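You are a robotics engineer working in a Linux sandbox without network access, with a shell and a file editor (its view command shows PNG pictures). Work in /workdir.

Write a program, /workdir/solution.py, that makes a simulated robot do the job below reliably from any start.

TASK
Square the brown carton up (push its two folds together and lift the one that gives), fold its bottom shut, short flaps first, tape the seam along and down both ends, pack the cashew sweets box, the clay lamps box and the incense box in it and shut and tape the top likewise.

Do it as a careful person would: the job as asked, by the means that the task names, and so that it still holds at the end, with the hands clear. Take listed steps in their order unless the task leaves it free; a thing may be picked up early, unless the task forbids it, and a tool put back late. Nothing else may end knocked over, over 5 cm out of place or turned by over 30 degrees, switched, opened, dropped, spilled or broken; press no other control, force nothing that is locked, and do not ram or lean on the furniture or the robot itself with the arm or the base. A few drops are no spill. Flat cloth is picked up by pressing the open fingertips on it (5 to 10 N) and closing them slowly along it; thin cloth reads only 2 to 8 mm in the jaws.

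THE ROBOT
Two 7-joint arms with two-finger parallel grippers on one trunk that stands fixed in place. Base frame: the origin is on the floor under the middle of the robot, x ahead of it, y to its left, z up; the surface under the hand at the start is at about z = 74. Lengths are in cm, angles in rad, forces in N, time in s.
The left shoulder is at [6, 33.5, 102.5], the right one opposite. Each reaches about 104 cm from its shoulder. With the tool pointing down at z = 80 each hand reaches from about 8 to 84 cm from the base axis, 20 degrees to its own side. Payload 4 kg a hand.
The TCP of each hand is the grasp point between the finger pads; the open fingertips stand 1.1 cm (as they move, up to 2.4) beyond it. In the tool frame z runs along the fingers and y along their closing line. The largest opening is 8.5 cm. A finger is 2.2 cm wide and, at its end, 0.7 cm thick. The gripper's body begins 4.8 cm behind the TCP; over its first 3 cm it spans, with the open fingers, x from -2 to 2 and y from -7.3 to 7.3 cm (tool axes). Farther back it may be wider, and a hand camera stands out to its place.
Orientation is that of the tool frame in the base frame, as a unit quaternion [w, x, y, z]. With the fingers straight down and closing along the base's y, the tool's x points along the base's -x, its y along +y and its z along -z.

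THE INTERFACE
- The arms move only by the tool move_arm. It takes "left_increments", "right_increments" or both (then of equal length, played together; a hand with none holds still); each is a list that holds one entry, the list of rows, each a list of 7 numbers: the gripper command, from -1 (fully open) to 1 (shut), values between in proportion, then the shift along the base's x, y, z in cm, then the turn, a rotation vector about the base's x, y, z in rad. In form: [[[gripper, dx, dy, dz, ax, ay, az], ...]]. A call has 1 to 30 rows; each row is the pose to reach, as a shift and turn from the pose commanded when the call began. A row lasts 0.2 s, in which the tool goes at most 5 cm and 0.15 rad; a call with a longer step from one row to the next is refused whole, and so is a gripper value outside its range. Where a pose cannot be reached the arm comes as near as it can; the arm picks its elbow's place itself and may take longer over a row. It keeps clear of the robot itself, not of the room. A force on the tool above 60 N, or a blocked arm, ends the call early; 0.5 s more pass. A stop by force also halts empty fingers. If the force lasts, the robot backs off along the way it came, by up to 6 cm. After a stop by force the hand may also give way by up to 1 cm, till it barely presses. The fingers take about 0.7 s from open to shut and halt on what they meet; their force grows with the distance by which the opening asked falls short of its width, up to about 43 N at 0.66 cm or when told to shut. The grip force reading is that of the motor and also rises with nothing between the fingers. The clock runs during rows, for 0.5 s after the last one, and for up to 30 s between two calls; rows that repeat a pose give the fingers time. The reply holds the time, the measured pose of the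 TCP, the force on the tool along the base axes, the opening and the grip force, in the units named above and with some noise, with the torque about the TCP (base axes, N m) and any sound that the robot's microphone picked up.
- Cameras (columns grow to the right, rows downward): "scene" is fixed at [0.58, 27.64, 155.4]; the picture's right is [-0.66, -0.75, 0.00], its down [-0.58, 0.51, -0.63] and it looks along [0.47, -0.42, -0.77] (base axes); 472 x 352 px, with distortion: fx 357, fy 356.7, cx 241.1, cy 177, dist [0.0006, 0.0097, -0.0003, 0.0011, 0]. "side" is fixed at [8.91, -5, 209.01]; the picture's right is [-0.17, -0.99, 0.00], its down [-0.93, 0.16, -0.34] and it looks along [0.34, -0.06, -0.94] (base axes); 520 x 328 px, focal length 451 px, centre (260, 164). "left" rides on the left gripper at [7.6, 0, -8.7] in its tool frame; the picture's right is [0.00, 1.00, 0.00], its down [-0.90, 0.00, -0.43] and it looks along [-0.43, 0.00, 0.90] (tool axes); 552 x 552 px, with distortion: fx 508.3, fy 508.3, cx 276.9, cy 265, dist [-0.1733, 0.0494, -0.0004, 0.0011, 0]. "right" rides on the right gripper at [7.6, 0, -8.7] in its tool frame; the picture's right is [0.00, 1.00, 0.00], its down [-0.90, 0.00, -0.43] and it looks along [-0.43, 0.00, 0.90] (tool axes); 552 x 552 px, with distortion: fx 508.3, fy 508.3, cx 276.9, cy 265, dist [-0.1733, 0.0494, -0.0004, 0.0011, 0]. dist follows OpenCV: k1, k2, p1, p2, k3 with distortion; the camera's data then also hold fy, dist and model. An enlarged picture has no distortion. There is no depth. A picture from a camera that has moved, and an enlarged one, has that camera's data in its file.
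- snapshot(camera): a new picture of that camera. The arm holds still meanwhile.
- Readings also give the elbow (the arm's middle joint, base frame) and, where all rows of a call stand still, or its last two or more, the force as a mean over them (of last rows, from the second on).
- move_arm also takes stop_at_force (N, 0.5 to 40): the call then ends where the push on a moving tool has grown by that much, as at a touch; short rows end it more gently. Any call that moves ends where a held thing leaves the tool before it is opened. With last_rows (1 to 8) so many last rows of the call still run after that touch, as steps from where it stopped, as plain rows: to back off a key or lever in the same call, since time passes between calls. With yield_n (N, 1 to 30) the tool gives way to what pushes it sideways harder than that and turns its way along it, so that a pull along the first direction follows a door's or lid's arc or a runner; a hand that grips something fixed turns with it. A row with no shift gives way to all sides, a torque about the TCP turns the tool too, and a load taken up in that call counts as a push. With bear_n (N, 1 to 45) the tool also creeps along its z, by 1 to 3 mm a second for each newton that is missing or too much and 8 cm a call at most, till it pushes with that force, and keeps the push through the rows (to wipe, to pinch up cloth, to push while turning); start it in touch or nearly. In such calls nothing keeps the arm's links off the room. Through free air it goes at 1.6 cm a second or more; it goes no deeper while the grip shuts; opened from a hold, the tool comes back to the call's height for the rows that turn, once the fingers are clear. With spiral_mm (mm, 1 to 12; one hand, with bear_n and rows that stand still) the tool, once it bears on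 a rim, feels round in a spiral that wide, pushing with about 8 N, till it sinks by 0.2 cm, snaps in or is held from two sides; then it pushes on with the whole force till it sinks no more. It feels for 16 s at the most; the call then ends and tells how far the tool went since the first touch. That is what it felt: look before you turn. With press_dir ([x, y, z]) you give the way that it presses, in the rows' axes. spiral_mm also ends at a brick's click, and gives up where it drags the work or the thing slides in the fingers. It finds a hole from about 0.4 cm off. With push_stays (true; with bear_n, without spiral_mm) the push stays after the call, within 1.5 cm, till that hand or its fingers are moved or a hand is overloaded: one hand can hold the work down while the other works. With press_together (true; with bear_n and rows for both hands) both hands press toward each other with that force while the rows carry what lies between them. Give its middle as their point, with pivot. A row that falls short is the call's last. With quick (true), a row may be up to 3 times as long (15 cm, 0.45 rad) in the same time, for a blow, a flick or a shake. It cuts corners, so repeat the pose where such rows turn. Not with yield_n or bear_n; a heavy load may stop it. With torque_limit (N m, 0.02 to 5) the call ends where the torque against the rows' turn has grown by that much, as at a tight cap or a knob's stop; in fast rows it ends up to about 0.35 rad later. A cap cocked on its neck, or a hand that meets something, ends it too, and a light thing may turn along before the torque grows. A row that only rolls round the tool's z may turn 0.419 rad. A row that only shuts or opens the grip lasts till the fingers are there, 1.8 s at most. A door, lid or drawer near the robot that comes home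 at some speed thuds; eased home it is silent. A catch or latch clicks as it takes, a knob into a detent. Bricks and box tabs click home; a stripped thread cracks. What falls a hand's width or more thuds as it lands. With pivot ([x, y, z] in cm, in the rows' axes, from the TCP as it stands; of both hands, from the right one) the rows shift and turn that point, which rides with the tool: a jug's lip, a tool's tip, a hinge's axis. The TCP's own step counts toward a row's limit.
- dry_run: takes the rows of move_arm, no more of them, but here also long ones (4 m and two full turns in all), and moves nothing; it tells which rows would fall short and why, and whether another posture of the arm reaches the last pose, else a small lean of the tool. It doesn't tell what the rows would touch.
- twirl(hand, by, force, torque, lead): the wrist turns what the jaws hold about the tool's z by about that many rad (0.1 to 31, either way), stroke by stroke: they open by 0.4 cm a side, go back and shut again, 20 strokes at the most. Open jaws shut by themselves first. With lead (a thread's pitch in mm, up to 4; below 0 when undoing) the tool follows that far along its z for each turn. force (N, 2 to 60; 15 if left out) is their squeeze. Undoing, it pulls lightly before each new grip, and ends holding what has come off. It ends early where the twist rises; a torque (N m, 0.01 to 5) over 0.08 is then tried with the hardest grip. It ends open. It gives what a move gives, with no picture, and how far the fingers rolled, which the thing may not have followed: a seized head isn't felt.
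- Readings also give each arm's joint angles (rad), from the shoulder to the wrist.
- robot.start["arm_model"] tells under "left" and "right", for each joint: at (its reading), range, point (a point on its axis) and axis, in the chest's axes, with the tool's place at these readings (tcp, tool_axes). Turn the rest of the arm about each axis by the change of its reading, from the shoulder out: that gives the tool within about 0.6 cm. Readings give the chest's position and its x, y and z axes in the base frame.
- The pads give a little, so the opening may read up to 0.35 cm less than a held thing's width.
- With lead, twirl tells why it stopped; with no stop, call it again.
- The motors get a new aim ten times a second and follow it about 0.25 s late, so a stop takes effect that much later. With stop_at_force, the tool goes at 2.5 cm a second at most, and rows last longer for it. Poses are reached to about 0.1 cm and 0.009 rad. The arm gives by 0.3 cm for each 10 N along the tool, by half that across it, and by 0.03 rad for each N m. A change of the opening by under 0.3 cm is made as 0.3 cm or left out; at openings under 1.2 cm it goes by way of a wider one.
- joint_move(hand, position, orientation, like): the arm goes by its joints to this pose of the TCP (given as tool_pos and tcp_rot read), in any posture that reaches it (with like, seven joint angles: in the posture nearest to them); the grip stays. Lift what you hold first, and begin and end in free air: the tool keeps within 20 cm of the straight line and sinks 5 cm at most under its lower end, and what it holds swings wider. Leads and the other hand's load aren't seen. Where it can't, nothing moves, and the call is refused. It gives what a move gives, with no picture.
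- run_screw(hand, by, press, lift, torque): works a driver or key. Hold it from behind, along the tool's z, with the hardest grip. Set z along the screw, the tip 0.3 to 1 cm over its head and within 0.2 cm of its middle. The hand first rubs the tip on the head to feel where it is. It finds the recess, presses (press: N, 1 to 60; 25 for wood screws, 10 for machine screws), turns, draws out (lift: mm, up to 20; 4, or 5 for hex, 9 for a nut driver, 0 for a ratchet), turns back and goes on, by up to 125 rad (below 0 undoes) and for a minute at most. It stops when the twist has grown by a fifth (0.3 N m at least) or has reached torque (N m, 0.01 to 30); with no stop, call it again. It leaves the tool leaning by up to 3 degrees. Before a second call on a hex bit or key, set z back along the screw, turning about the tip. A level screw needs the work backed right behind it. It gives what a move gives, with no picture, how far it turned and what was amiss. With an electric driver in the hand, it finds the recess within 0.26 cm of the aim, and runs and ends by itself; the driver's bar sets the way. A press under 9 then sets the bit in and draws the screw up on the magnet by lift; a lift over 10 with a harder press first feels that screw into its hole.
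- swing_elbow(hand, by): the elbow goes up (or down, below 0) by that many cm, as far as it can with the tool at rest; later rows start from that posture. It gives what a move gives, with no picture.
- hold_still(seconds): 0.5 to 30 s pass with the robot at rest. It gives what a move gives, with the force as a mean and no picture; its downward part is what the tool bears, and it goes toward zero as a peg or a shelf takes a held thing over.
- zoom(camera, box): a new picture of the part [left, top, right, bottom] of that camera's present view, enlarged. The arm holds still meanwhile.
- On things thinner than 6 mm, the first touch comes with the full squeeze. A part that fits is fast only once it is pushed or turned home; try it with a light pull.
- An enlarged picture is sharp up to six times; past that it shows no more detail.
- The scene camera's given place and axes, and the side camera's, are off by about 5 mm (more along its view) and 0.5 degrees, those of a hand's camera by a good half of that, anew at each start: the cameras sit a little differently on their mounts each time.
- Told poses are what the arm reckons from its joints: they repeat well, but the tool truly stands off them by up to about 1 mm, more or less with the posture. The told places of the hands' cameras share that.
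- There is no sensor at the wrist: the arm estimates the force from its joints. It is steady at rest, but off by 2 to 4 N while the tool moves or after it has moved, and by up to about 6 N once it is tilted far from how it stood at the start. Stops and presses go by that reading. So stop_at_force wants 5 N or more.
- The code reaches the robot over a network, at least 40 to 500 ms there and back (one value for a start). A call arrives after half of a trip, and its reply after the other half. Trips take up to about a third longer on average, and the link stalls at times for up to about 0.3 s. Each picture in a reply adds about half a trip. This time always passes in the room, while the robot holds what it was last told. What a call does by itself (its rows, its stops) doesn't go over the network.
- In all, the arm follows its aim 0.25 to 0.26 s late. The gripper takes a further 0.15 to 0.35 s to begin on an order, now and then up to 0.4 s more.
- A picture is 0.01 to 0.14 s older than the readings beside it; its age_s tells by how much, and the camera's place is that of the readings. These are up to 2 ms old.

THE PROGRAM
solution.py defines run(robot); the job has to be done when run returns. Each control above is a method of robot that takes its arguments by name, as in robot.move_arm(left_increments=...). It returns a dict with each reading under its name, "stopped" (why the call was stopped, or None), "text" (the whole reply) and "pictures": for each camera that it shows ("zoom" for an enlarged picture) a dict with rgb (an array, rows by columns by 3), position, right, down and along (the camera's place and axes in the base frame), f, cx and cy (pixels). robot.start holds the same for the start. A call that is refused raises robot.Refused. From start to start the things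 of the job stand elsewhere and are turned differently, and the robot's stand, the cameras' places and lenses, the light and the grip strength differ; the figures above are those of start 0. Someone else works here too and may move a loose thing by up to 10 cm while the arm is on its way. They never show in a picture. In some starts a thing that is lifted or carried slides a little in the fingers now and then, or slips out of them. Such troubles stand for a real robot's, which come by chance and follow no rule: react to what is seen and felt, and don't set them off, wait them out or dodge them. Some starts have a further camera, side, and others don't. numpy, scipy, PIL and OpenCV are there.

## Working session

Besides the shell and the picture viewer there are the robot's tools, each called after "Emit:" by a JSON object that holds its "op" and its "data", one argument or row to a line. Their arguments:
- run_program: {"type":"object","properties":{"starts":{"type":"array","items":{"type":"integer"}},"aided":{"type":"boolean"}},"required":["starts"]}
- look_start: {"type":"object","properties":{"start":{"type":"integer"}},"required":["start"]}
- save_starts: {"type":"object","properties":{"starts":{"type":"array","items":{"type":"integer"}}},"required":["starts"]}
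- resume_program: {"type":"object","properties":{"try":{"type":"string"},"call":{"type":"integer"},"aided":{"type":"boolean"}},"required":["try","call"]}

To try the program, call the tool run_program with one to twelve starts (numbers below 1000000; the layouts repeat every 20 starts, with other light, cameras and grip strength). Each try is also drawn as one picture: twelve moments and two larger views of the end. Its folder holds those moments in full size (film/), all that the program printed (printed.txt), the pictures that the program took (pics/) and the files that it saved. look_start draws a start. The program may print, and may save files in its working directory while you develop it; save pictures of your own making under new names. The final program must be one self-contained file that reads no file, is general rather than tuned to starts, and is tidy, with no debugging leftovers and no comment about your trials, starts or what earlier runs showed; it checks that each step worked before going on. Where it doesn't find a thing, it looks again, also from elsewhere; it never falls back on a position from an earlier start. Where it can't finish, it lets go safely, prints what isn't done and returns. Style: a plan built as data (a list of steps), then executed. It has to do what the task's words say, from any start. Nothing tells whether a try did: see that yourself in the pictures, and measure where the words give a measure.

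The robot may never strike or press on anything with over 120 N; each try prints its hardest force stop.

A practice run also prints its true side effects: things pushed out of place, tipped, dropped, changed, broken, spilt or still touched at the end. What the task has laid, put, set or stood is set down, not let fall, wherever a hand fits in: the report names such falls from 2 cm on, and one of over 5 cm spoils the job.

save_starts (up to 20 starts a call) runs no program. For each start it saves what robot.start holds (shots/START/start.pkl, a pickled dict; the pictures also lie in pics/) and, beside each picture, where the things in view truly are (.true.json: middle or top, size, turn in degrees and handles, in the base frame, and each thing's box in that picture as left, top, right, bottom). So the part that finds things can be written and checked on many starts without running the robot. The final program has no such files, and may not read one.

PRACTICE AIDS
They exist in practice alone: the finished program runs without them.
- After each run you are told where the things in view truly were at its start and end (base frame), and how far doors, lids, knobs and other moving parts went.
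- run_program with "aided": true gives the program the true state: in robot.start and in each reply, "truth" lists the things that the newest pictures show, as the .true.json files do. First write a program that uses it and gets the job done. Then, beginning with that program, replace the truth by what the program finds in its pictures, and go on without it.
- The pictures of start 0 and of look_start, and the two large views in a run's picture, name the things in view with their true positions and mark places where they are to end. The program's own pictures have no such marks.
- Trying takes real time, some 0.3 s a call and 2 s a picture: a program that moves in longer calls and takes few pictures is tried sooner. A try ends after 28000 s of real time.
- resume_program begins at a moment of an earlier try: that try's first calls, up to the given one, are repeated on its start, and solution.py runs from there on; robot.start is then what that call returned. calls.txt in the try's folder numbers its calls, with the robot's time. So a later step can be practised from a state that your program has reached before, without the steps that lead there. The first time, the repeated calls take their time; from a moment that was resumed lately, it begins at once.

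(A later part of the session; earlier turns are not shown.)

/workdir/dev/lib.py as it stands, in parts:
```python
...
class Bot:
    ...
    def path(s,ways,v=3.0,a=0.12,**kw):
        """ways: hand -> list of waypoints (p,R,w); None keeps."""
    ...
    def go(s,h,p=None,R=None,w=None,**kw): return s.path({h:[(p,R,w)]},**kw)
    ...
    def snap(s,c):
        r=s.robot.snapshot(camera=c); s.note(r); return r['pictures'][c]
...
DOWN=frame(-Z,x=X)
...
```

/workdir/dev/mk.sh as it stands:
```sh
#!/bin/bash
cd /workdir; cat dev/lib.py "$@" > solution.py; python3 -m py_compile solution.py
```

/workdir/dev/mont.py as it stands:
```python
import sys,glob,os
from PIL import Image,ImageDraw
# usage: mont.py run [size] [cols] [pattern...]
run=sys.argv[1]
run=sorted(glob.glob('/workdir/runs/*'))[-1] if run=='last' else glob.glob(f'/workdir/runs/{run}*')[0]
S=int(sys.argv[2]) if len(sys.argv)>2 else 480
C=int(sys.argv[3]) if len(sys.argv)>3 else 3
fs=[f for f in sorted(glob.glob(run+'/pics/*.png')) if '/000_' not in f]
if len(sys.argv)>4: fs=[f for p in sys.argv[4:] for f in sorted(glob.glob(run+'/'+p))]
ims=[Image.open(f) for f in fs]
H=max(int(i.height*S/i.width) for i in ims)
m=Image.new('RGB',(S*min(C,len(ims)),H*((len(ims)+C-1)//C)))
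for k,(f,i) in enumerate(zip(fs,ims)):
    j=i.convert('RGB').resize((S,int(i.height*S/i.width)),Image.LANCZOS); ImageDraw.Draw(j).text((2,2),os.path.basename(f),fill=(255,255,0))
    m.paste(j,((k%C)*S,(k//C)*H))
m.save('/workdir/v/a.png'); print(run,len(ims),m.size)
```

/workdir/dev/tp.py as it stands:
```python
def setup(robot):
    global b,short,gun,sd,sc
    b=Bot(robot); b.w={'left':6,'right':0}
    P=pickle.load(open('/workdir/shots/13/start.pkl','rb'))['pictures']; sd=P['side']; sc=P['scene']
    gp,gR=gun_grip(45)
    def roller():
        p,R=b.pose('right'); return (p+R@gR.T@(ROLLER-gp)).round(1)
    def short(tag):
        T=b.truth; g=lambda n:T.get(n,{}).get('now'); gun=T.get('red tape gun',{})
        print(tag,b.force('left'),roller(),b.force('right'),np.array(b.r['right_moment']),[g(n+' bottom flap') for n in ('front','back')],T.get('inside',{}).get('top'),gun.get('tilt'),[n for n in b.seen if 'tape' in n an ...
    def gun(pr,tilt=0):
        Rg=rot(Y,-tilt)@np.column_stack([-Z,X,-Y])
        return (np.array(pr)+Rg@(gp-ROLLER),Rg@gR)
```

View /workdir/v/all_side0.png

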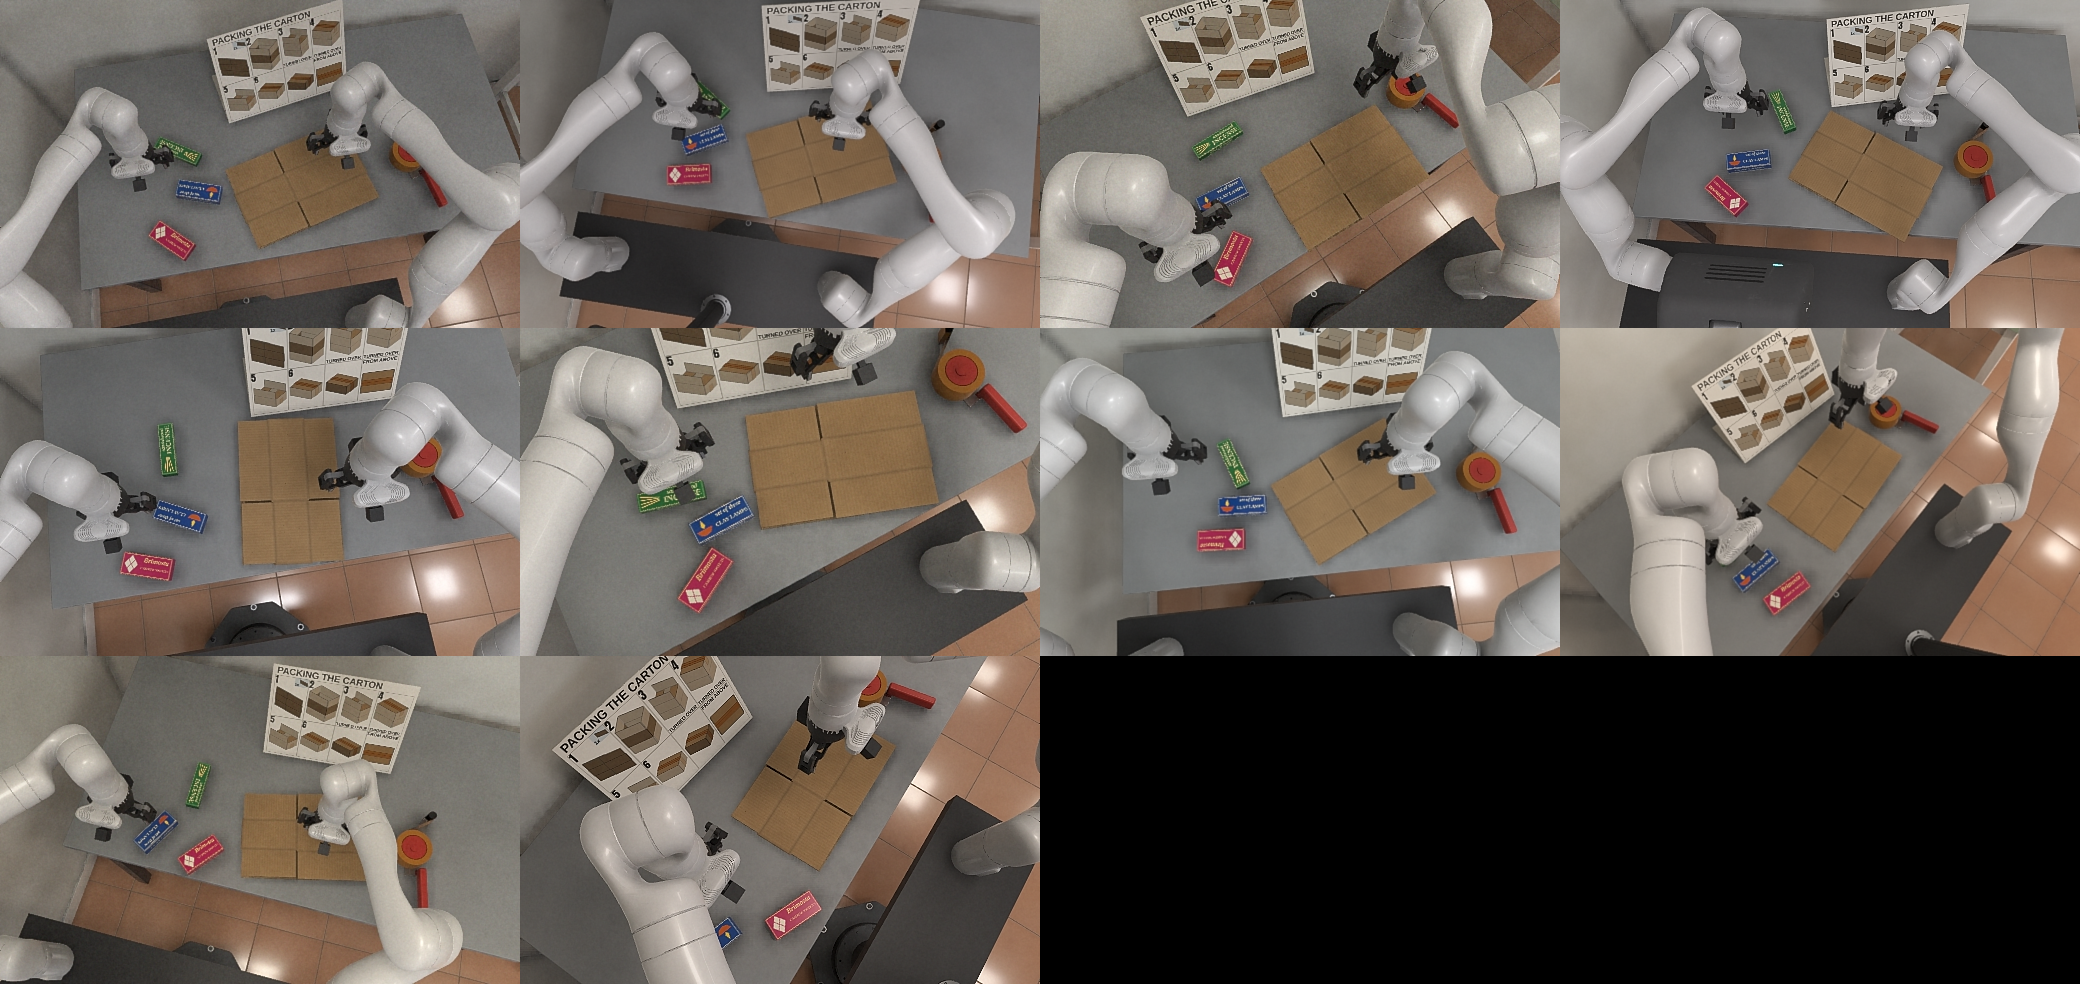

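View /workdir/v/all_side1.png

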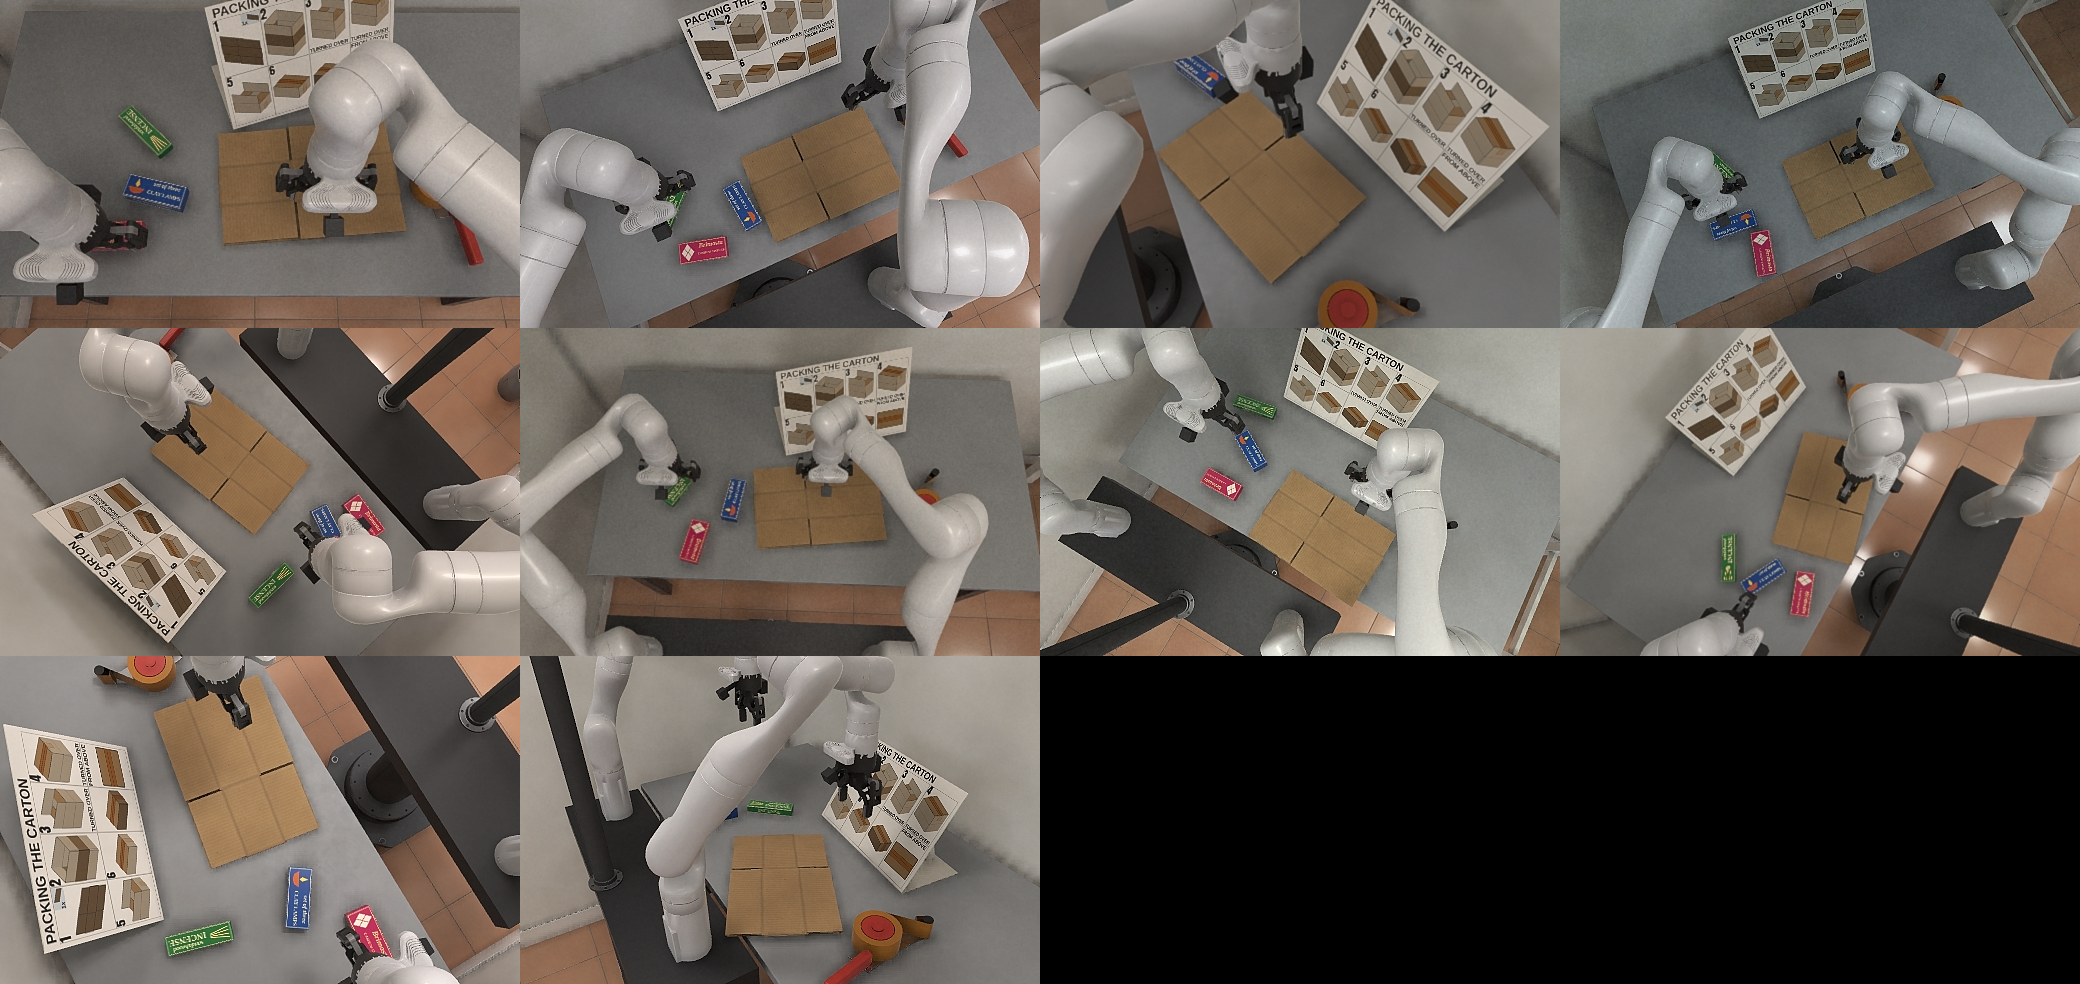

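```bash
cd /workdir && cat > dev/e10.py <<'E'
def run(robot):
    setup(robot); y=-10.1
    b.path({'right':[gun([61,y,85.5],10)]})
    for x in (58.6,58.2,57.8,57.4,57.0,56.6,57.6):
        b.path({'right':[gun([x,y,85.5],10)]},v=0.4); short(f'x{x}'); print('    ',b.r['right_width'],b.truth['red tape gun']['centre'])
    for z in (86.5,87.5,88.5,89.5,90.5,91.5,92.3):
        b.path({'right':[gun([57.7,y,z],10)]},v=0.4); short(f'z{z}')
    b.path({'right':[gun([57.6,y,93.2],10),gun([57,y,93.8],10),gun([56.3,y,94.2],10)]},v=0.4); short('edge')
    for x,z in ((54,94.1),(52,94.0),(50,93.9)):
        b.path({'right':[gun([x,y,z],10)]},v=0.4); short(f'x{x}')
    b.path({'right':[gun([52,y,97],0),gun([55,-40,100],0)]}); short('away')
    b.go('left',b.cmd['left'][0]+8*Z,w=8.5,v=1); short('left up')
    b.go('left',[62,-3,99],DOWN); b.snap('left')
E
dev/mk.sh dev/tp.py dev/e10.py
```

```text
(no output)
```

Emit:
{"op": "resume_program", "data": {
  "try": "022_start13",
  "call": 104,
  "aided": true
}}

```text
start 13: the program ran to its end; ended at 468 s after 23 calls; force stops 0; side effects: gift tape gun is still touched; picture: runs/026_start13/film.png
truly, at the start (base frame, cm): brown carton middle [46.5, -6.5, 74.2], turned -90.0 degrees; cashew sweets box middle [35.6, 21.0, 75.7], turned 167.0 degrees; brown carton inside top [42.0, -6.5, 82.8], turned -90.0 degrees; clay lamps box middle [47.0, 25.9, 75.9], turned 86.0 degrees; incense box middle [65.8, 23.6, 75.2], turned -157.0 degrees; brown carton back wall middle [46.5, -23.5, 75.2], turned to 178.0 degrees (shut 90.0, open 0.0); brown carton left wall middle [46.5, -3.0, 74.9], turned to 2.0 degrees (shut 90.0, open 0.0); brown carton back bottom flap middle [37.1, -23.5, 75.2], turned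 to 0.0 degrees (shut 90.0, open 0.0); brown carton front bottom flap middle [37.1, -6.5, 74.2], turned to 0.0 degrees (shut 90.0, open 0.0); brown carton left bottom flap middle [37.5, -3.0, 74.9], turned to 0.0 degrees (shut 90.0, open 0.0); brown carton back top flap middle [55.9, -23.5, 75.2], turned to 0.0 degrees (shut 90.0, open 0.0); brown carton front top flap middle [55.9, -6.5, 74.2], turned to 0.0 degrees (shut 90.0, open 0.0); brown carton left top flap middle [55.5, -3.0, 74.9], turned to 0.0 degrees (shut 90.0, open 0.0)
truly, at the end (base frame, cm): brown carton middle [44.7, -18.8, 87.6], turned 1.0 degrees; cashew sweets box middle [35.6, 21.0, 75.7], turned 167.0 degrees; brown carton inside top [44.5, -10.1, 92.1], turned 1.0 degrees; clay lamps box middle [46.9, 26.9, 75.9], turned 86.0 degrees; incense box middle [65.8, 23.6, 75.2], turned -157.0 degrees; red tape gun middle [60.1, -39.9, 114.2], turned 18.0 degrees; brown carton right bottom flap middle [52.7, -9.8, 92.1], turned to 93.0 degrees (shut 90.0, open 0.0); brown carton right wall middle [57.0, -9.8, 87.6], turned to 87.7 degrees (shut 90.0, open 0.0); brown carton back bottom flap middle [45.1, -4.9, 95.3], turned to 53.2 degrees (shut 90.0, open 0.0); brown carton back wall middle [45.0, -1.4, 87.6], turned to 92.3 degrees (shut 90.0, open 0.0); brown carton right top flap middle [57.0, -9.8, 78.7], turned to -0.0 degrees (shut 90.0, open 0.0); brown carton front bottom flap middle [44.6, -15.3, 95.3], turned to 53.4 degrees (shut 90.0, open 0.0); brown carton back top flap middle [45.0, -1.4, 78.3], turned to 0.4 degrees (shut 90.0, open 0.0); brown carton left bottom flap middle [37.0, -10.4, 92.1], turned to 93.4 degrees (shut 90.0, open 0.0); brown carton front top flap middle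 [44.7, -18.7, 78.3], turned to 1.4 degrees (shut 90.0, open 0.0); carton leaflet middle [85.9, -15.0, 87.3], turned -90.0 degrees
truly, parts that move: brown carton back wall turns from 90 (shut) to 0 (open) degrees: 178 at the start, 92.2 to 178 on the way, 92.3 at the end; brown carton left wall turns from 90 (shut) to 0 (open) degrees: 2 at the start, 2 to 87.8 on the way, 87.7 at the end; brown carton back bottom flap turns from 90 (shut) to 0 (open) degrees: 0 at the start, 0 to 90.3 on the way, 53.2 at the end; brown carton front bottom flap turns from 90 (shut) to 0 (open) degrees: 0 at the start, 0 to 90.4 on the way, 53.4 at the end; brown carton left bottom flap turns from 90 (shut) to 0 (open) degrees: 0 at the start, 0 to 93.4 on the way, 93.4 at the end; brown carton back top flap turns from 90 (shut) to 0 (open) degrees: 0 at the start, -0.7 to 0.4 on the way, 0.4 at the end; brown carton front top flap turns from 90 (shut) to 0 (open) degrees: 0 at the start, 0 to 1.4 on the way, 1.4 at the end; brown carton left top flap turns from 90 (shut) to 0 (open) degrees: 0 at the start, 0 to 0 on the way, -0 at the end
0.3] [44.5, -10.3, 92.1] 90 []
     2.21 [61.1, -10.0, 100.4]
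x58.2 [ 2.4  1.5 17.4] [ 58.4 -10.2  85.6] [ 1.8  0.2 -5. ] [-0.02 -0.2   0.04] [90.3, 90.3] [44.5, -10.3, 92.1] 90 []
     2.21 [60.9, -10.1, 100.5]
x57.8 [ 2.2  1.6 17.8] [ 58.2 -10.2  85.6] [ 4.   0.5 -5.7] [-0.08 -0.38  0.04] [90.3, 90.3] [44.5, -10.3, 92.1] 90 []
     2.21 [60.6, -10.1, 100.5]
x57.4 [ 2.1  1.6 17.6] [ 58.2 -10.3  85.6] [ 5.6 -0.1 -6.2] [ 0.03 -0.67  0.07] [90.3, 90.3] [44.5, -10.3, 92.1] 90 []
     2.21 [60.3, -10.1, 100.5]
x57.0 [ 0.9  1.8 18.3] [ 58.1 -10.3  85.7] [ 8.5  0.5 -5.3] [-0.02 -0.72 -0.03] [90.3, 90.3] [44.4, -10.3, 92.1] 90 []
     2.21 [60.2, -10.2, 100.6]
x56.6 [-1.3  1.3 18.4] [ 57.9 -10.2  85.9] [10.6  0.9 -3.1] [ 0.16 -1.04 -0.16] [90.3, 90.3] [44.2, -10.3, 92.2] 90 []
     2.21 [59.9, -10.2, 100.8]
x57.6 [ 1.9  1.2 18.3] [ 58.1 -10.3  85.6] [ 1.4  1.4 -4.3] [-0.29 -0.66 -0.24] [90.3, 90.3] [44.4, -10.3, 92.1] 90 []
     2.21 [60.4, -10.1, 100.5]
z86.5 [ 1.9  1.3 18.3] [ 58.1 -10.2  86.6] [ 2.8  1.8 -5.7] [-0.17 -0.48 -0.13] [90.3, 90.3] [44.4, -10.3, 92.1] 90 []
z87.5 [ 2.1  1.2 18. ] [ 58.1 -10.2  87.6] [ 2.3  1.4 -6.7] [-0.06 -0.62 -0.12] [90.3, 90.3] [44.4, -10.3, 92.1] 90 []
z88.5 [ 2.1  1.  18.1] [ 58.1 -10.2  88.6] [ 2.5  1.8 -7. ] [-0.01 -0.59 -0.13] [90.3, 90.3] [44.4, -10.3, 92.1] 90 []
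z89.5 [ 1.8  1.4 18.2] [ 58.1 -10.3  89.5] [ 2.   1.4 -7.6] [ 0.02 -0.66 -0.21] [90.3, 90.3] [44.4, -10.3, 92.1] 90 []
z90.5 [ 1.8  1.3 18.3] [ 58.1 -10.2  90.5] [ 2.6  1.  -7.8] [ 0.11 -0.63 -0.13] [90.3, 90.3] [44.4, -10.3, 92.1] 90 []
z91.5 [ 1.9  1.2 18.2] [ 58.1 -10.2  91.6] [ 3.3  1.7 -6.5] [ 0.09 -0.45 -0.04] [90.3, 90.3] [44.4, -10.3, 92.1] 90 []
z92.3 [ 2.   1.3 18.2] [ 58.1 -10.2  92.4] [ 3.3  2.7 -6.9] [-0.16 -0.52 -0.16] [90.3, 90.3] [44.4, -10.3, 92.1] 90 []
edge [ 2.   1.3 18.1] [ 56.2 -10.2  94.3] [ 0.8  2.6 -6.3] [-0.04  0.22  0.03] [90.3, 90.3] [44.4, -10.3, 92.1] 90 []
x54 [ 2.   1.2 18.1] [ 53.9 -10.2  94.1] [-0.1  2.5 -5.1] [-0.16  0.18  0.05] [90.3, 90.3] [44.4, -10.3, 92.1] 90 []
x52 [ 2.1  1.3 18. ] [ 52.  -10.2  94. ] [ 1.4  2.1 -3.9] [-0.21  0.25  0.06] [90.3, 90.3] [44.4, -10.3, 92.1] 90 []
x50 [ 2.3  1.2 18.2] [ 50.1 -10.2  94. ] [ 2.1  1.  -1.4] [-0.08  0.22  0.21] [90.4, 90.3] [44.4, -10.3, 92.1] 90 []
away [ 1.8  1.5 18.4] [ 55.  -39.9 100. ] [ 1.1  3.4 -4.9] [-0.35  0.16  0.16] [90.3, 90.3] [44.4, -10.3, 92.1] 90 []
left up [ 2.6  0.  -0.2] [ 55. -40. 100.] [ 0.3  3.4 -4.7] [-0.36  0.15  0.01] [53.5, 53.5] [44.4, -10.2, 92.1] 90 []
```

```bash
cd /workdir && python3 dev/mont.py last 620 3; head -8 runs/026_start13/printed.txt
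```

```text
/workdir/runs/026_start13 1 (620, 620)
x58.6 [ 2.5  1.6 17.7] [ 58.5 -10.1  85.6] [ 1.1  0.8 -5.5] [0.   0.15 0.15] [90.3, 90.3] [44.5, -10.3, 92.1] 90 []
     2.21 [61.1, -10.0, 100.4]
x58.2 [ 2.4  1.5 17.4] [ 58.4 -10.2  85.6] [ 1.8  0.2 -5. ] [-0.02 -0.2   0.04] [90.3, 90.3] [44.5, -10.3, 92.1] 90 []
     2.21 [60.9, -10.1, 100.5]
x57.8 [ 2.2  1.6 17.8] [ 58.2 -10.2  85.6] [ 4.   0.5 -5.7] [-0.08 -0.38  0.04] [90.3, 90.3] [44.5, -10.3, 92.1] 90 []
     2.21 [60.6, -10.1, 100.5]
x57.4 [ 2.1  1.6 17.6] [ 58.2 -10.3  85.6] [ 5.6 -0.1 -6.2] [ 0.03 -0.67  0.07] [90.3, 90.3] [44.5, -10.3, 92.1] 90 []
     2.21 [60.3, -10.1, 100.5]
```

View /workdir/v/a.png

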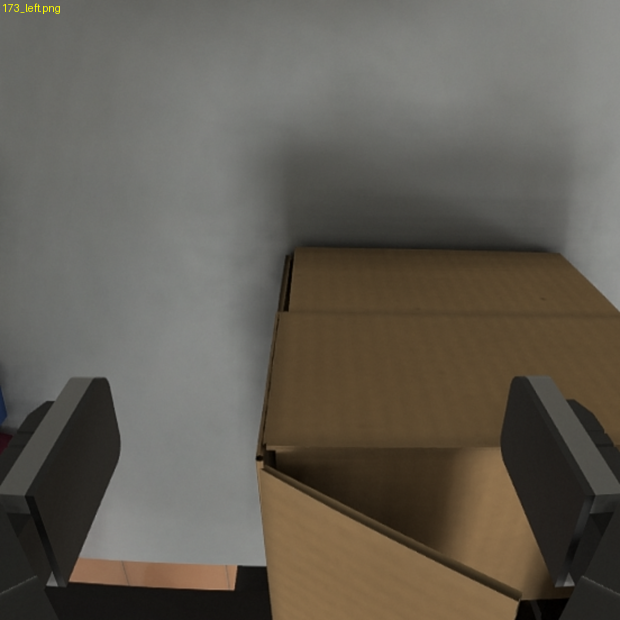

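```bash
cd /workdir && cat > dev/e10.py <<'E'
def run(robot):
    setup(robot); y=-10.1
    b.path({'right':[gun([61,y,85.5],10)]})
    b.path({'right':[gun([57.1,y,85.5],10)]},v=0.4); short('x')
    for z in (86.5,87.5,88.5,89.5,90.5,91.5,92.3):
        b.path({'right':[gun([57.1,y,z],10)]},v=0.4); short(f'z{z}')
    b.path({'right':[gun([57.1,y,93.0],10),gun([56.7,y,93.4],10),gun([56,y,93.6],10)]},v=0.4); short('edge')
    for x,z in ((54,93.7),(52,93.8),(50,93.9),(48.5,94.0)):
        b.path({'right':[gun([x,y,z],0)]},v=0.4); short(f'x{x}')
    b.path({'right':[gun([52,y,97],0),gun([55,-40,100],0)]}); short('away')
    b.go('left',b.cmd['left'][0]+8*Z,w=8.5,v=1); short('left up')
    b.go('left',[57,-7,102],DOWN); b.snap('left')
E
dev/mk.sh dev/tp.py dev/e10.py
```

```text
(no output)
```

Emit:
{"op": "resume_program", "data": {
  "try": "022_start13",
  "call": 104,
  "aided": true
}}

```text
start 13: the program ran to its end; ended at 461 s after 18 calls; force stops 0; side effects: gift tape gun is still touched; picture: runs/027_start13/film.png
truly, at the start (base frame, cm): brown carton middle [46.5, -6.5, 74.2], turned -90.0 degrees; cashew sweets box middle [35.6, 21.0, 75.7], turned 167.0 degrees; brown carton inside top [42.0, -6.5, 82.8], turned -90.0 degrees; clay lamps box middle [47.0, 25.9, 75.9], turned 86.0 degrees; incense box middle [65.8, 23.6, 75.2], turned -157.0 degrees; brown carton back wall middle [46.5, -23.5, 75.2], turned to 178.0 degrees (shut 90.0, open 0.0); brown carton left wall middle [46.5, -3.0, 74.9], turned to 2.0 degrees (shut 90.0, open 0.0); brown carton back bottom flap middle [37.1, -23.5, 75.2], turned to 0.0 degrees (shut 90.0, open 0.0); brown carton front bottom flap middle [37.1, -6.5, 74.2], turned to 0.0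 degrees (shut 90.0, open 0.0); brown carton left bottom flap middle [37.5, -3.0, 74.9], turned to 0.0 degrees (shut 90.0, open 0.0); brown carton back top flap middle [55.9, -23.5, 75.2], turned to 0.0 degrees (shut 90.0, open 0.0); brown carton front top flap middle [55.9, -6.5, 74.2], turned to 0.0 degrees (shut 90.0, open 0.0); brown carton left top flap middle [55.5, -3.0, 74.9], turned to 0.0 degrees (shut 90.0, open 0.0)
truly, at the end (base frame, cm): brown carton middle [44.5, -19.1, 87.6], turned 1.0 degrees; cashew sweets box middle [35.6, 21.0, 75.7], turned 167.0 degrees; brown carton inside top [44.3, -10.4, 92.1], turned 1.0 degrees; clay lamps box middle [46.9, 26.9, 75.9], turned 86.0 degrees; incense box middle [65.8, 23.6, 75.2], turned -157.0 degrees; red tape gun middle [60.1, -39.9, 114.2], turned -32.0 degrees; brown carton right bottom flap middle [52.5, -10.1, 92.1], turned to 93.0 degrees (shut 90.0, open 0.0); brown carton right wall middle [56.8, -10.1, 87.6], turned to 87.8 degrees (shut 90.0, open 0.0); brown carton back bottom flap middle [44.9, -6.0, 92.7], turned to 90.3 degrees (shut 90.0, open 0.0); brown carton front bottom flap middle [44.4, -14.7, 92.7], turned to 90.3 degrees (shut 90.0, open 0.0); brown carton back wall middle [44.8, -1.7, 87.6], turned to 92.2 degrees (shut 90.0, open 0.0); brown carton left bottom flap middle [36.8, -10.7, 92.1], turned to 93.4 degrees (shut 90.0, open 0.0); brown carton right top flap middle [56.8, -10.2, 78.7], turned to -0.0 degrees (shut 90.0, open 0.0); brown carton back top flap middle [44.8, -1.7, 78.3], turned to 0.0 degrees (shut 90.0, open 0.0); brown carton left wall middle [32.5, -10.6, 87.6], turned to 87.8 degrees (shut 90.0, open 0.0); brown carton front top flap middle [44.5,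 -18.9, 78.3], turned to 1.9 degrees (shut 90.0, open 0.0)
truly, parts that move: brown carton back wall turns from 90 (shut) to 0 (open) degrees: 178 at the start, 92.2 to 178 on the way, 92.2 at the end; brown carton left wall turns from 90 (shut) to 0 (open) degrees: 2 at the start, 2 to 87.8 on the way, 87.8 at the end; brown carton back bottom flap turns from 90 (shut) to 0 (open) degrees: 0 at the start, 0 to 90.3 on the way, 90.3 at the end; brown carton front bottom flap turns from 90 (shut) to 0 (open) degrees: 0 at the start, 0 to 90.4 on the way, 90.3 at the end; brown carton left bottom flap turns from 90 (shut) to 0 (open) degrees: 0 at the start, 0 to 93.4 on the way, 93.4 at the end; brown carton back top flap turns from 90 (shut) to 0 (open) degrees: 0 at the start, -0.4 to 0 on the way, 0 at the end; brown carton front top flap turns from 90 (shut) to 0 (open) degrees: 0 at the start, 0 to 1.9 on the way, 1.9 at the end; brown carton left top flap turns from 90 (shut) to 0 (open) degrees: 0 at the start, 0 to 0 on the way, -0 at the end
x [ 1.6  1.7 18.6] [ 58.1 -10.2  85.7] [ 6.9  1.  -5.4] [ 0.07 -0.71 -0.08] [90.3, 90.3] [44.4, -10.3, 92.1] 90 []
z86.5 [ 1.9  1.7 18.3] [ 58.1 -10.3  86.6] [ 5.4  1.6 -8.4] [ 0.04 -0.96 -0.15] [90.3, 90.3] [44.4, -10.3, 92.1] 90 []
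z87.5 [ 1.5  1.9 18.7] [ 58.1 -10.3  87.6] [ 4.8  1.  -7.8] [ 0.04 -1.07 -0.21] [90.3, 90.3] [44.4, -10.3, 92.1] 90 []
   ! 433.3 ['heard: rip']
z88.5 [ 1.5  1.9 18.4] [ 58.  -10.3  88.7] [ 4.9  1.8 -5.4] [-0.21 -0.97 -0.2 ] [90.3, 90.3] [44.4, -10.3, 92.1] 90 []
   ! 434.9 ['heard: rip']
z89.5 [ 1.3  1.7 18.2] [ 58.  -10.4  89.6] [ 4.8  2.  -6.2] [-0.3  -0.94 -0.12] [90.3, 90.3] [44.4, -10.3, 92.1] 90 []
z90.5 [ 1.6  1.7 17.9] [ 58.  -10.3  90.7] [ 4.2  1.4 -5.4] [-0.23 -0.9  -0.15] [90.3, 90.3] [44.4, -10.3, 92.1] 90 []
   ! 438.1 ['heard: rip']
z91.5 [ 0.9  1.6 18.4] [ 58.  -10.3  91.6] [ 5.4  2.1 -6.7] [-0.1  -0.78 -0.09] [90.3, 90.3] [44.4, -10.3, 92.2] 90 []
z92.3 [ 0.8  1.6 18.3] [ 57.9 -10.3  92.4] [ 5.2  3.  -6.4] [-0.2  -0.9  -0.11] [90.3, 90.3] [44.4, -10.3, 92.2] 90 []
   ! 441.7 ['heard: rip']
edge [ 2.8  1.2 17.6] [ 56.1 -10.1  94.1] [2.6 1.1 0.3] [ 0.15 -0.03  0.18] [90.3, 90.3] [44.5, -10.3, 92.1] 90 []
   ! 443.6 ['heard: rip']
x54 [ 2.2  1.4 18.2] [ 53.9 -10.2  94.1] [-0.5  0.4  1.7] [-0.04  0.1  -0.02] [90.4, 90.3] [44.5, -10.3, 92.1] 90 []
   ! 445.8 ['heard: rip']
x52 [ 2.7  1.2 17.6] [ 52.  -10.2  94. ] [3.6 1.8 0.7] [0.03 0.42 0.33] [90.4, 90.3] [44.5, -10.3, 92.1] 90 []
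   ! 448.1 ['heard: rip']
x50 [ 2.5  1.  17.7] [ 50.  -10.2  94.1] [3.3 2.1 0.2] [-0.17  0.39  0.26] [90.4, 90.3] [44.5, -10.3, 92.1] 90 []
x48.5 [ 2.5  1.2 17.7] [ 48.5 -10.2  94.1] [ 1.   1.8 -4. ] [-0.14  0.23  0.14] [90.3, 90.3] [44.5, -10.3, 92.1] 90 []
   ! 455.0 ['heard: snap']
away [ 2.5  1.  17.6] [ 55.  -40.  100.1] [-0.1  1.6 -4.5] [-0.23  0.08 -0.03] [90.3, 90.3] [44.5, -10.3, 92.1] 90 []
left up [ 2.3 -1.7 -0.2] [ 55.1 -40.  100. ] [ 0.   1.8 -4.1] [-0.29  0.07 -0.02] [90.3, 90.3] [44.3, -10.4, 92.1] 90 []
```

```bash
cd /workdir && python3 dev/mont.py last 620 3
```

```text
/workdir/runs/027_start13 1 (620, 620)
```

View /workdir/v/a.png

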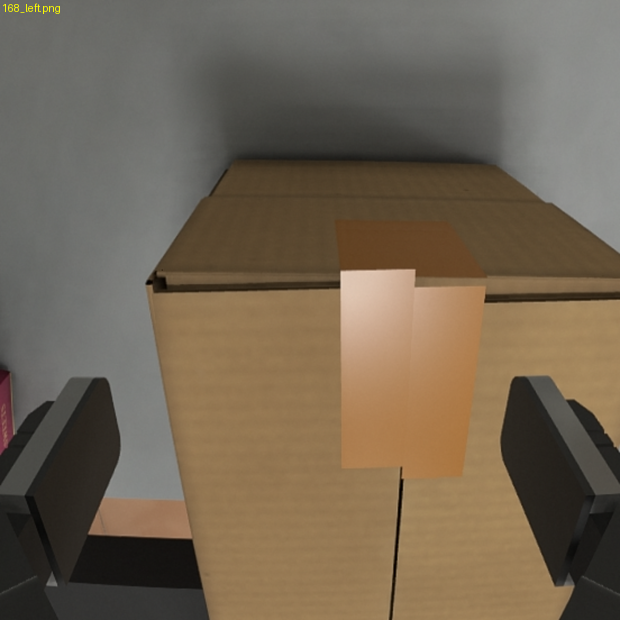

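```bash
cd /workdir && cut -c1-150 runs/009_start13/printed.txt; sed -n '/^def run/,$p' runs/010_start13/solution.py; cut -c1-170 runs/010_start13/printed.txt; cut -c1-150 runs/012_start13/printed.txt; python3 -c "import cv2,scipy;print(cv2.__version__,scipy.__version__)"
```

```text
--- 0 0 down [46.48  6.77 76.59] [1.3 1.  2.1] [ 46.47 -36.79  76.62] [0.5 0.3 1.2] 2.0 0
push 0 [46.55  6.36 76.64] [0.7 2.9 1.3] [ 46.5  -36.4   76.68] [ 0.7 -2.9  0.6] 2.0 0
push 1 [46.56  6.31 76.66] [ 0.  10.9  2.8] [ 46.49 -36.38  76.69] [  0.4 -10.8   0.7] 2.0 0
push 2 [46.61  6.27 76.64] [ 0.2 17.   5.6] [ 46.45 -36.35  76.7 ] [  0.9 -18.3   2.1] 2.0 0
 lift [46.62  6.28 76.64] [ 0.3 17.   5.4] [ 46.44 -36.33  77.08] [  0.9 -17.4  -1.5] 2.0 1
push 3 [46.65  6.23 76.65] [-1.6 23.8 10.1] [ 46.45 -36.3   77.11] [  0.8 -25.4  -1.1] 2.0 1
 lift [46.66  6.23 76.65] [-1.5 23.8 10. ] [ 46.45 -36.27  77.43] [  1.9 -25.7  -0.4] 2.0 1
push 4 [46.67  6.18 76.71] [-1.2 28.9 11.4] [ 46.42 -36.25  77.5 ] [  2.4 -32.6   0.6] 4.6 0
 lift [46.68  6.18 76.72] [-1.  28.5 10.9] [ 46.38 -36.18  77.97] [  1.8 -31.6   0.5] 6.2 0
def run(robot):
    b=Bot(robot); b.w={'left':0,'right':0}
    u=-Y
    def lw(): return b.truth['left wall']['now']
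    def short(tag): print(tag,b.pose('left')[0],b.force('left'),b.pose('right')[0],b.force('right'),lw(),b.truth['brown carton']['tilt'],b.truth['brown carton']['centre'])
    def off(th):
        t=np.radians(th)
        return (17*np.cos(t)+0.35*np.sin(t))*u+(17*np.sin(t)-0.35*np.cos(t)-min(th,60)/60*1.2)*Z
    r0=b.cmd['right'][0]; l0=b.cmd['left'][0]; RL0=b.cmd['left'][1]
    rel=lambda th: np.interp(th,[6,10,15,25,40],[0,0.7,1.2,1.6,1.8])
    def lp(th):
        R=rot(X,-np.interp(th,[25,70],[0,55]))@RL0
        return (l0-rel(th)*u+2.4*RL0[:,2]-2.4*R[:,2]+np.interp(th,[25,70],[0,0.6])*Z,R)
    last=6
    for th in (8,10,15,25,35,45,60,75,90,100,90,80,70,60,50,40):
        ts=np.linspace(last,th,4)[1:]
        b.path({'right':[(r0+off(t)-off(6)+rel(t)*u,) for t in ts],'left':[lp(t if th>last else 100) for t in ts]}); last=th
        short(f'th {th}')
        if th in (45,100): b.snap('scene')
    b.wait(10); short('wait')
    b.snap('scene')
th 8 [46.71  6.2  76.7 ] [-1.1 24.9  9.7] [ 46.41 -36.13  78.48] [ -0.3 -27.5   0.4] 8.0 0 [46.6, -6.1, 74.2]
th 10 [46.71  6.22 76.7 ] [-1.1 20.9  8.5] [ 46.41 -36.05  78.99] [  1.6 -21.7   0. ] 9.8 0 [46.6, -6.1, 74.2]
th 15 [46.68  6.28 76.71] [-0.1 14.1  6.1] [ 46.4  -35.79  80.3 ] [  1.6 -13.2   0.1] 14.3 0 [46.6, -6.1, 74.2]
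th 25 [46.67  6.39 76.78] [ 1.5 10.1  7.1] [ 46.4  -34.93  82.94] [ 3.1 -9.5 -1.4] 23.7 0 [46.6, -6.2, 74.2]
th 35 [46.54  6.91 76.56] [ 0.4  7.6 -0.8] [ 46.5 -33.6  85.4] [ 2.1 -9.2 -0.7] 33.0 0 [46.5, -6.2, 74.2]
th 45 [46.51  7.45 76.56] [ 0.4  8.4 -1.4] [ 46.55 -31.8   87.57] [ 1.2 -9.7  1.4] 43.0 1 [46.5, -6.0, 74.3]
th 60 [46.58  8.1  76.35] [ 1.2  6.  -0.7] [ 46.56 -28.46  90.33] [ 1.5 -9.8  8.2] 58.3 2 [46.5, -5.9, 74.5]
th 75 [46.56  8.33 76.17] [ 2.3  5.2 -1.3] [ 46.57 -24.13  92.27] [ 1.8 -9.8 12.2] 75.3 2 [46.5, -5.9, 74.7]
th 90 [46.63  8.41 76.18] [ 3.1  5.3 -1.4] [ 46.6  -19.43  93.1 ] [-0.9 -4.1 14.4] 92.1 3 [46.6, -6.0, 74.7]
th 100 [46.6   8.22 76.2 ] [ 3.2  2.2 -1. ] [ 46.61 -16.29  92.87] [-0.5  0.1 13.8] 103.9 3 [46.6, -6.3, 74.8]
th 90 [46.51  8.12 76.26] [ 3.9  0.7 -0.9] [ 46.61 -19.29  93.12] [ 0.   1.3 14.9] 93.6 3 [46.6, -6.3, 74.7]
th 80 [46.48  8.09 76.25] [ 3.2 -0.3 -0.8] [ 46.64 -22.49  92.8 ] [ 0.5 -2.9 14.8] 82.6 2 [46.5, -6.3, 74.7]
th 70 [46.5   8.09 76.26] [ 3.2 -0.8 -0.7] [ 46.66 -25.53  91.95] [ 1.8 -5.  15.9] 71.7 2 [46.6, -6.3, 74.7]
th 60 [46.52  8.19 76.25] [ 2.4  2.2 -0.3] [ 46.66 -28.21  90.4 ] [ 3.5 -6.8  9.6] 60.6 3 [46.5, -6.0, 74.7]
th 50 [46.55  8.21 76.27] [ 2.6  2.5 -0.1] [ 46.59 -30.59  88.55] [ 2.6 -5.1  6. ] 50.5 3 [46.5, -6.0, 74.7]
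th 40 [46.56  8.21 76.27] [2.6 2.6 0.1] [ 46.53 -32.46  86.49] [ 0.7 -1.6  2.4] 41.3 3 [46.5, -6.0, 74.7]
wait [46.56  8.21 76.28] [2.6 2.3 0. ] [ 46.5  -32.48  86.47] [ 0.7 -1.8  2.5] 41.3 3 [46.5, -6.0, 74.7]
   ! 36.7 ['the left upper arm leant on something, up to 67 N', 'hardest press of base, trunk or arm so far: 66 N', 'stops so far: 1', 'stopped in row
   ! 38.9 ['the left upper arm leant on something, up to 57 N', 'hardest press of base, trunk or arm so far: 66 N', 'stops so far: 2', 'stopped in row
left off [ 46.49 -16.2   93.04] [ 0.5 -1.   0.9] 96.8 0 [46.5, -5.0, 74.2]
   ! 40.6 ['hardest press of base, trunk or arm so far: 66 N', 'stops so far: 2']
th 110 [ 46.49 -13.46  92.85] [ 0.4 -3.5  4.5] 101.1 0 [46.5, -3.6, 74.2]
   ! 42.1 ['hardest press of base, trunk or arm so far: 66 N', 'stops so far: 2']
th 120 [ 46.51 -10.44  92.02] [-0.6  1.6 13.2] 111.8 0 [46.5, -3.6, 74.2]
   ! 43.7 ['hardest press of base, trunk or arm so far: 66 N', 'stops so far: 2']
th 130 [46.57 -8.73 89.79] [ 1.5 -6.2  4.8] 131.6 4 [46.6, -6.0, 75.0]
   ! 45.4 ['hardest press of base, trunk or arm so far: 66 N', 'stops so far: 2']
th 140 [46.86 -7.77 89.2 ] [ -4.9 -29.2  35.9] 135.0 4 [46.9, -5.8, 75.0]
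   ! 46.9 ['the left upper arm leant on something, up to 9 N', 'hardest press of base, trunk or arm so far: 66 N', 'stops so far: 3, the hardest at 67
th 150 [46.92 -7.72 89.16] [ 0.6 -2.6  3.3] 134.8 3 [46.9, -5.8, 74.9]
   ! 48.6 ['the left upper arm leant on something, up to 40 N', 'hardest press of base, trunk or arm so far: 66 N', 'stops so far: 3, the hardest at 6
th 140 [46.98 -7.32 89.08] [  5.6 -16.6  13. ] 135.0 3 [47.0, -5.7, 74.8]
   ! 50.3 ['the left upper arm leant on something, up to 36 N', 'hardest press of base, trunk or arm so far: 66 N', 'stops so far: 3, the hardest at 6
th 130 [46.43 -8.43 90.53] [ 2.4  0.6 -1.9] 124.0 0 [46.5, -4.8, 74.2]
   ! 51.9 ['hardest press of base, trunk or arm so far: 66 N', 'stops so far: 3, the hardest at 67 N']
th 120 [ 46.44 -10.87  92.23] [ 1.2  0.2 -2.4] 113.9 0 [46.5, -4.8, 74.2]
   ! 53.5 ['hardest press of base, trunk or arm so far: 66 N', 'stops so far: 3, the hardest at 67 N']
th 110 [ 46.4  -13.56  93.45] [ 1.  -0.4 -0.1] 103.0 0 [46.5, -4.8, 74.2]
   ! 55.1 ['hardest press of base, trunk or arm so far: 66 N', 'stops so far: 3, the hardest at 67 N']
th 100 [ 46.43 -16.46  94.22] [ 2.3  1.6 -1.4] 90.3 0 [46.5, -4.8, 74.2]
   ! 56.8 ['hardest press of base, trunk or arm so far: 66 N', 'stops so far: 3, the hardest at 67 N']
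th 95 [ 46.49 -17.87  94.42] [ 3.3  0.9 -0.6] 88.2 0 [46.5, -4.8, 74.2]
   ! 58.4 ['hardest press of base, trunk or arm so far: 66 N', 'stops so far: 3, the hardest at 67 N']
th 90 [ 46.45 -19.34  94.55] [ 2.3  0.4 -1.3] 88.2 0 [46.5, -4.8, 74.2]
   ! 59.6 ['hardest press of base, trunk or arm so far: 66 N', 'stops so far: 3, the hardest at 67 N']
up [ 46.47 -19.29  97.49] [ 2.7 -0.4 -2.1] 88.2 0 [46.5, -4.8, 74.2]
wait [ 46.47 -19.31  97.46] [ 2.6 -0.5 -1.9] 88.2 0 [46.5, -4.8, 74.2]
wait [ 46.47 -19.31  97.46] [ 2.5 -0.5 -2. ] 88.2 0 [46.5, -4.8, 74.2]
4.12.0 1.16.1
```

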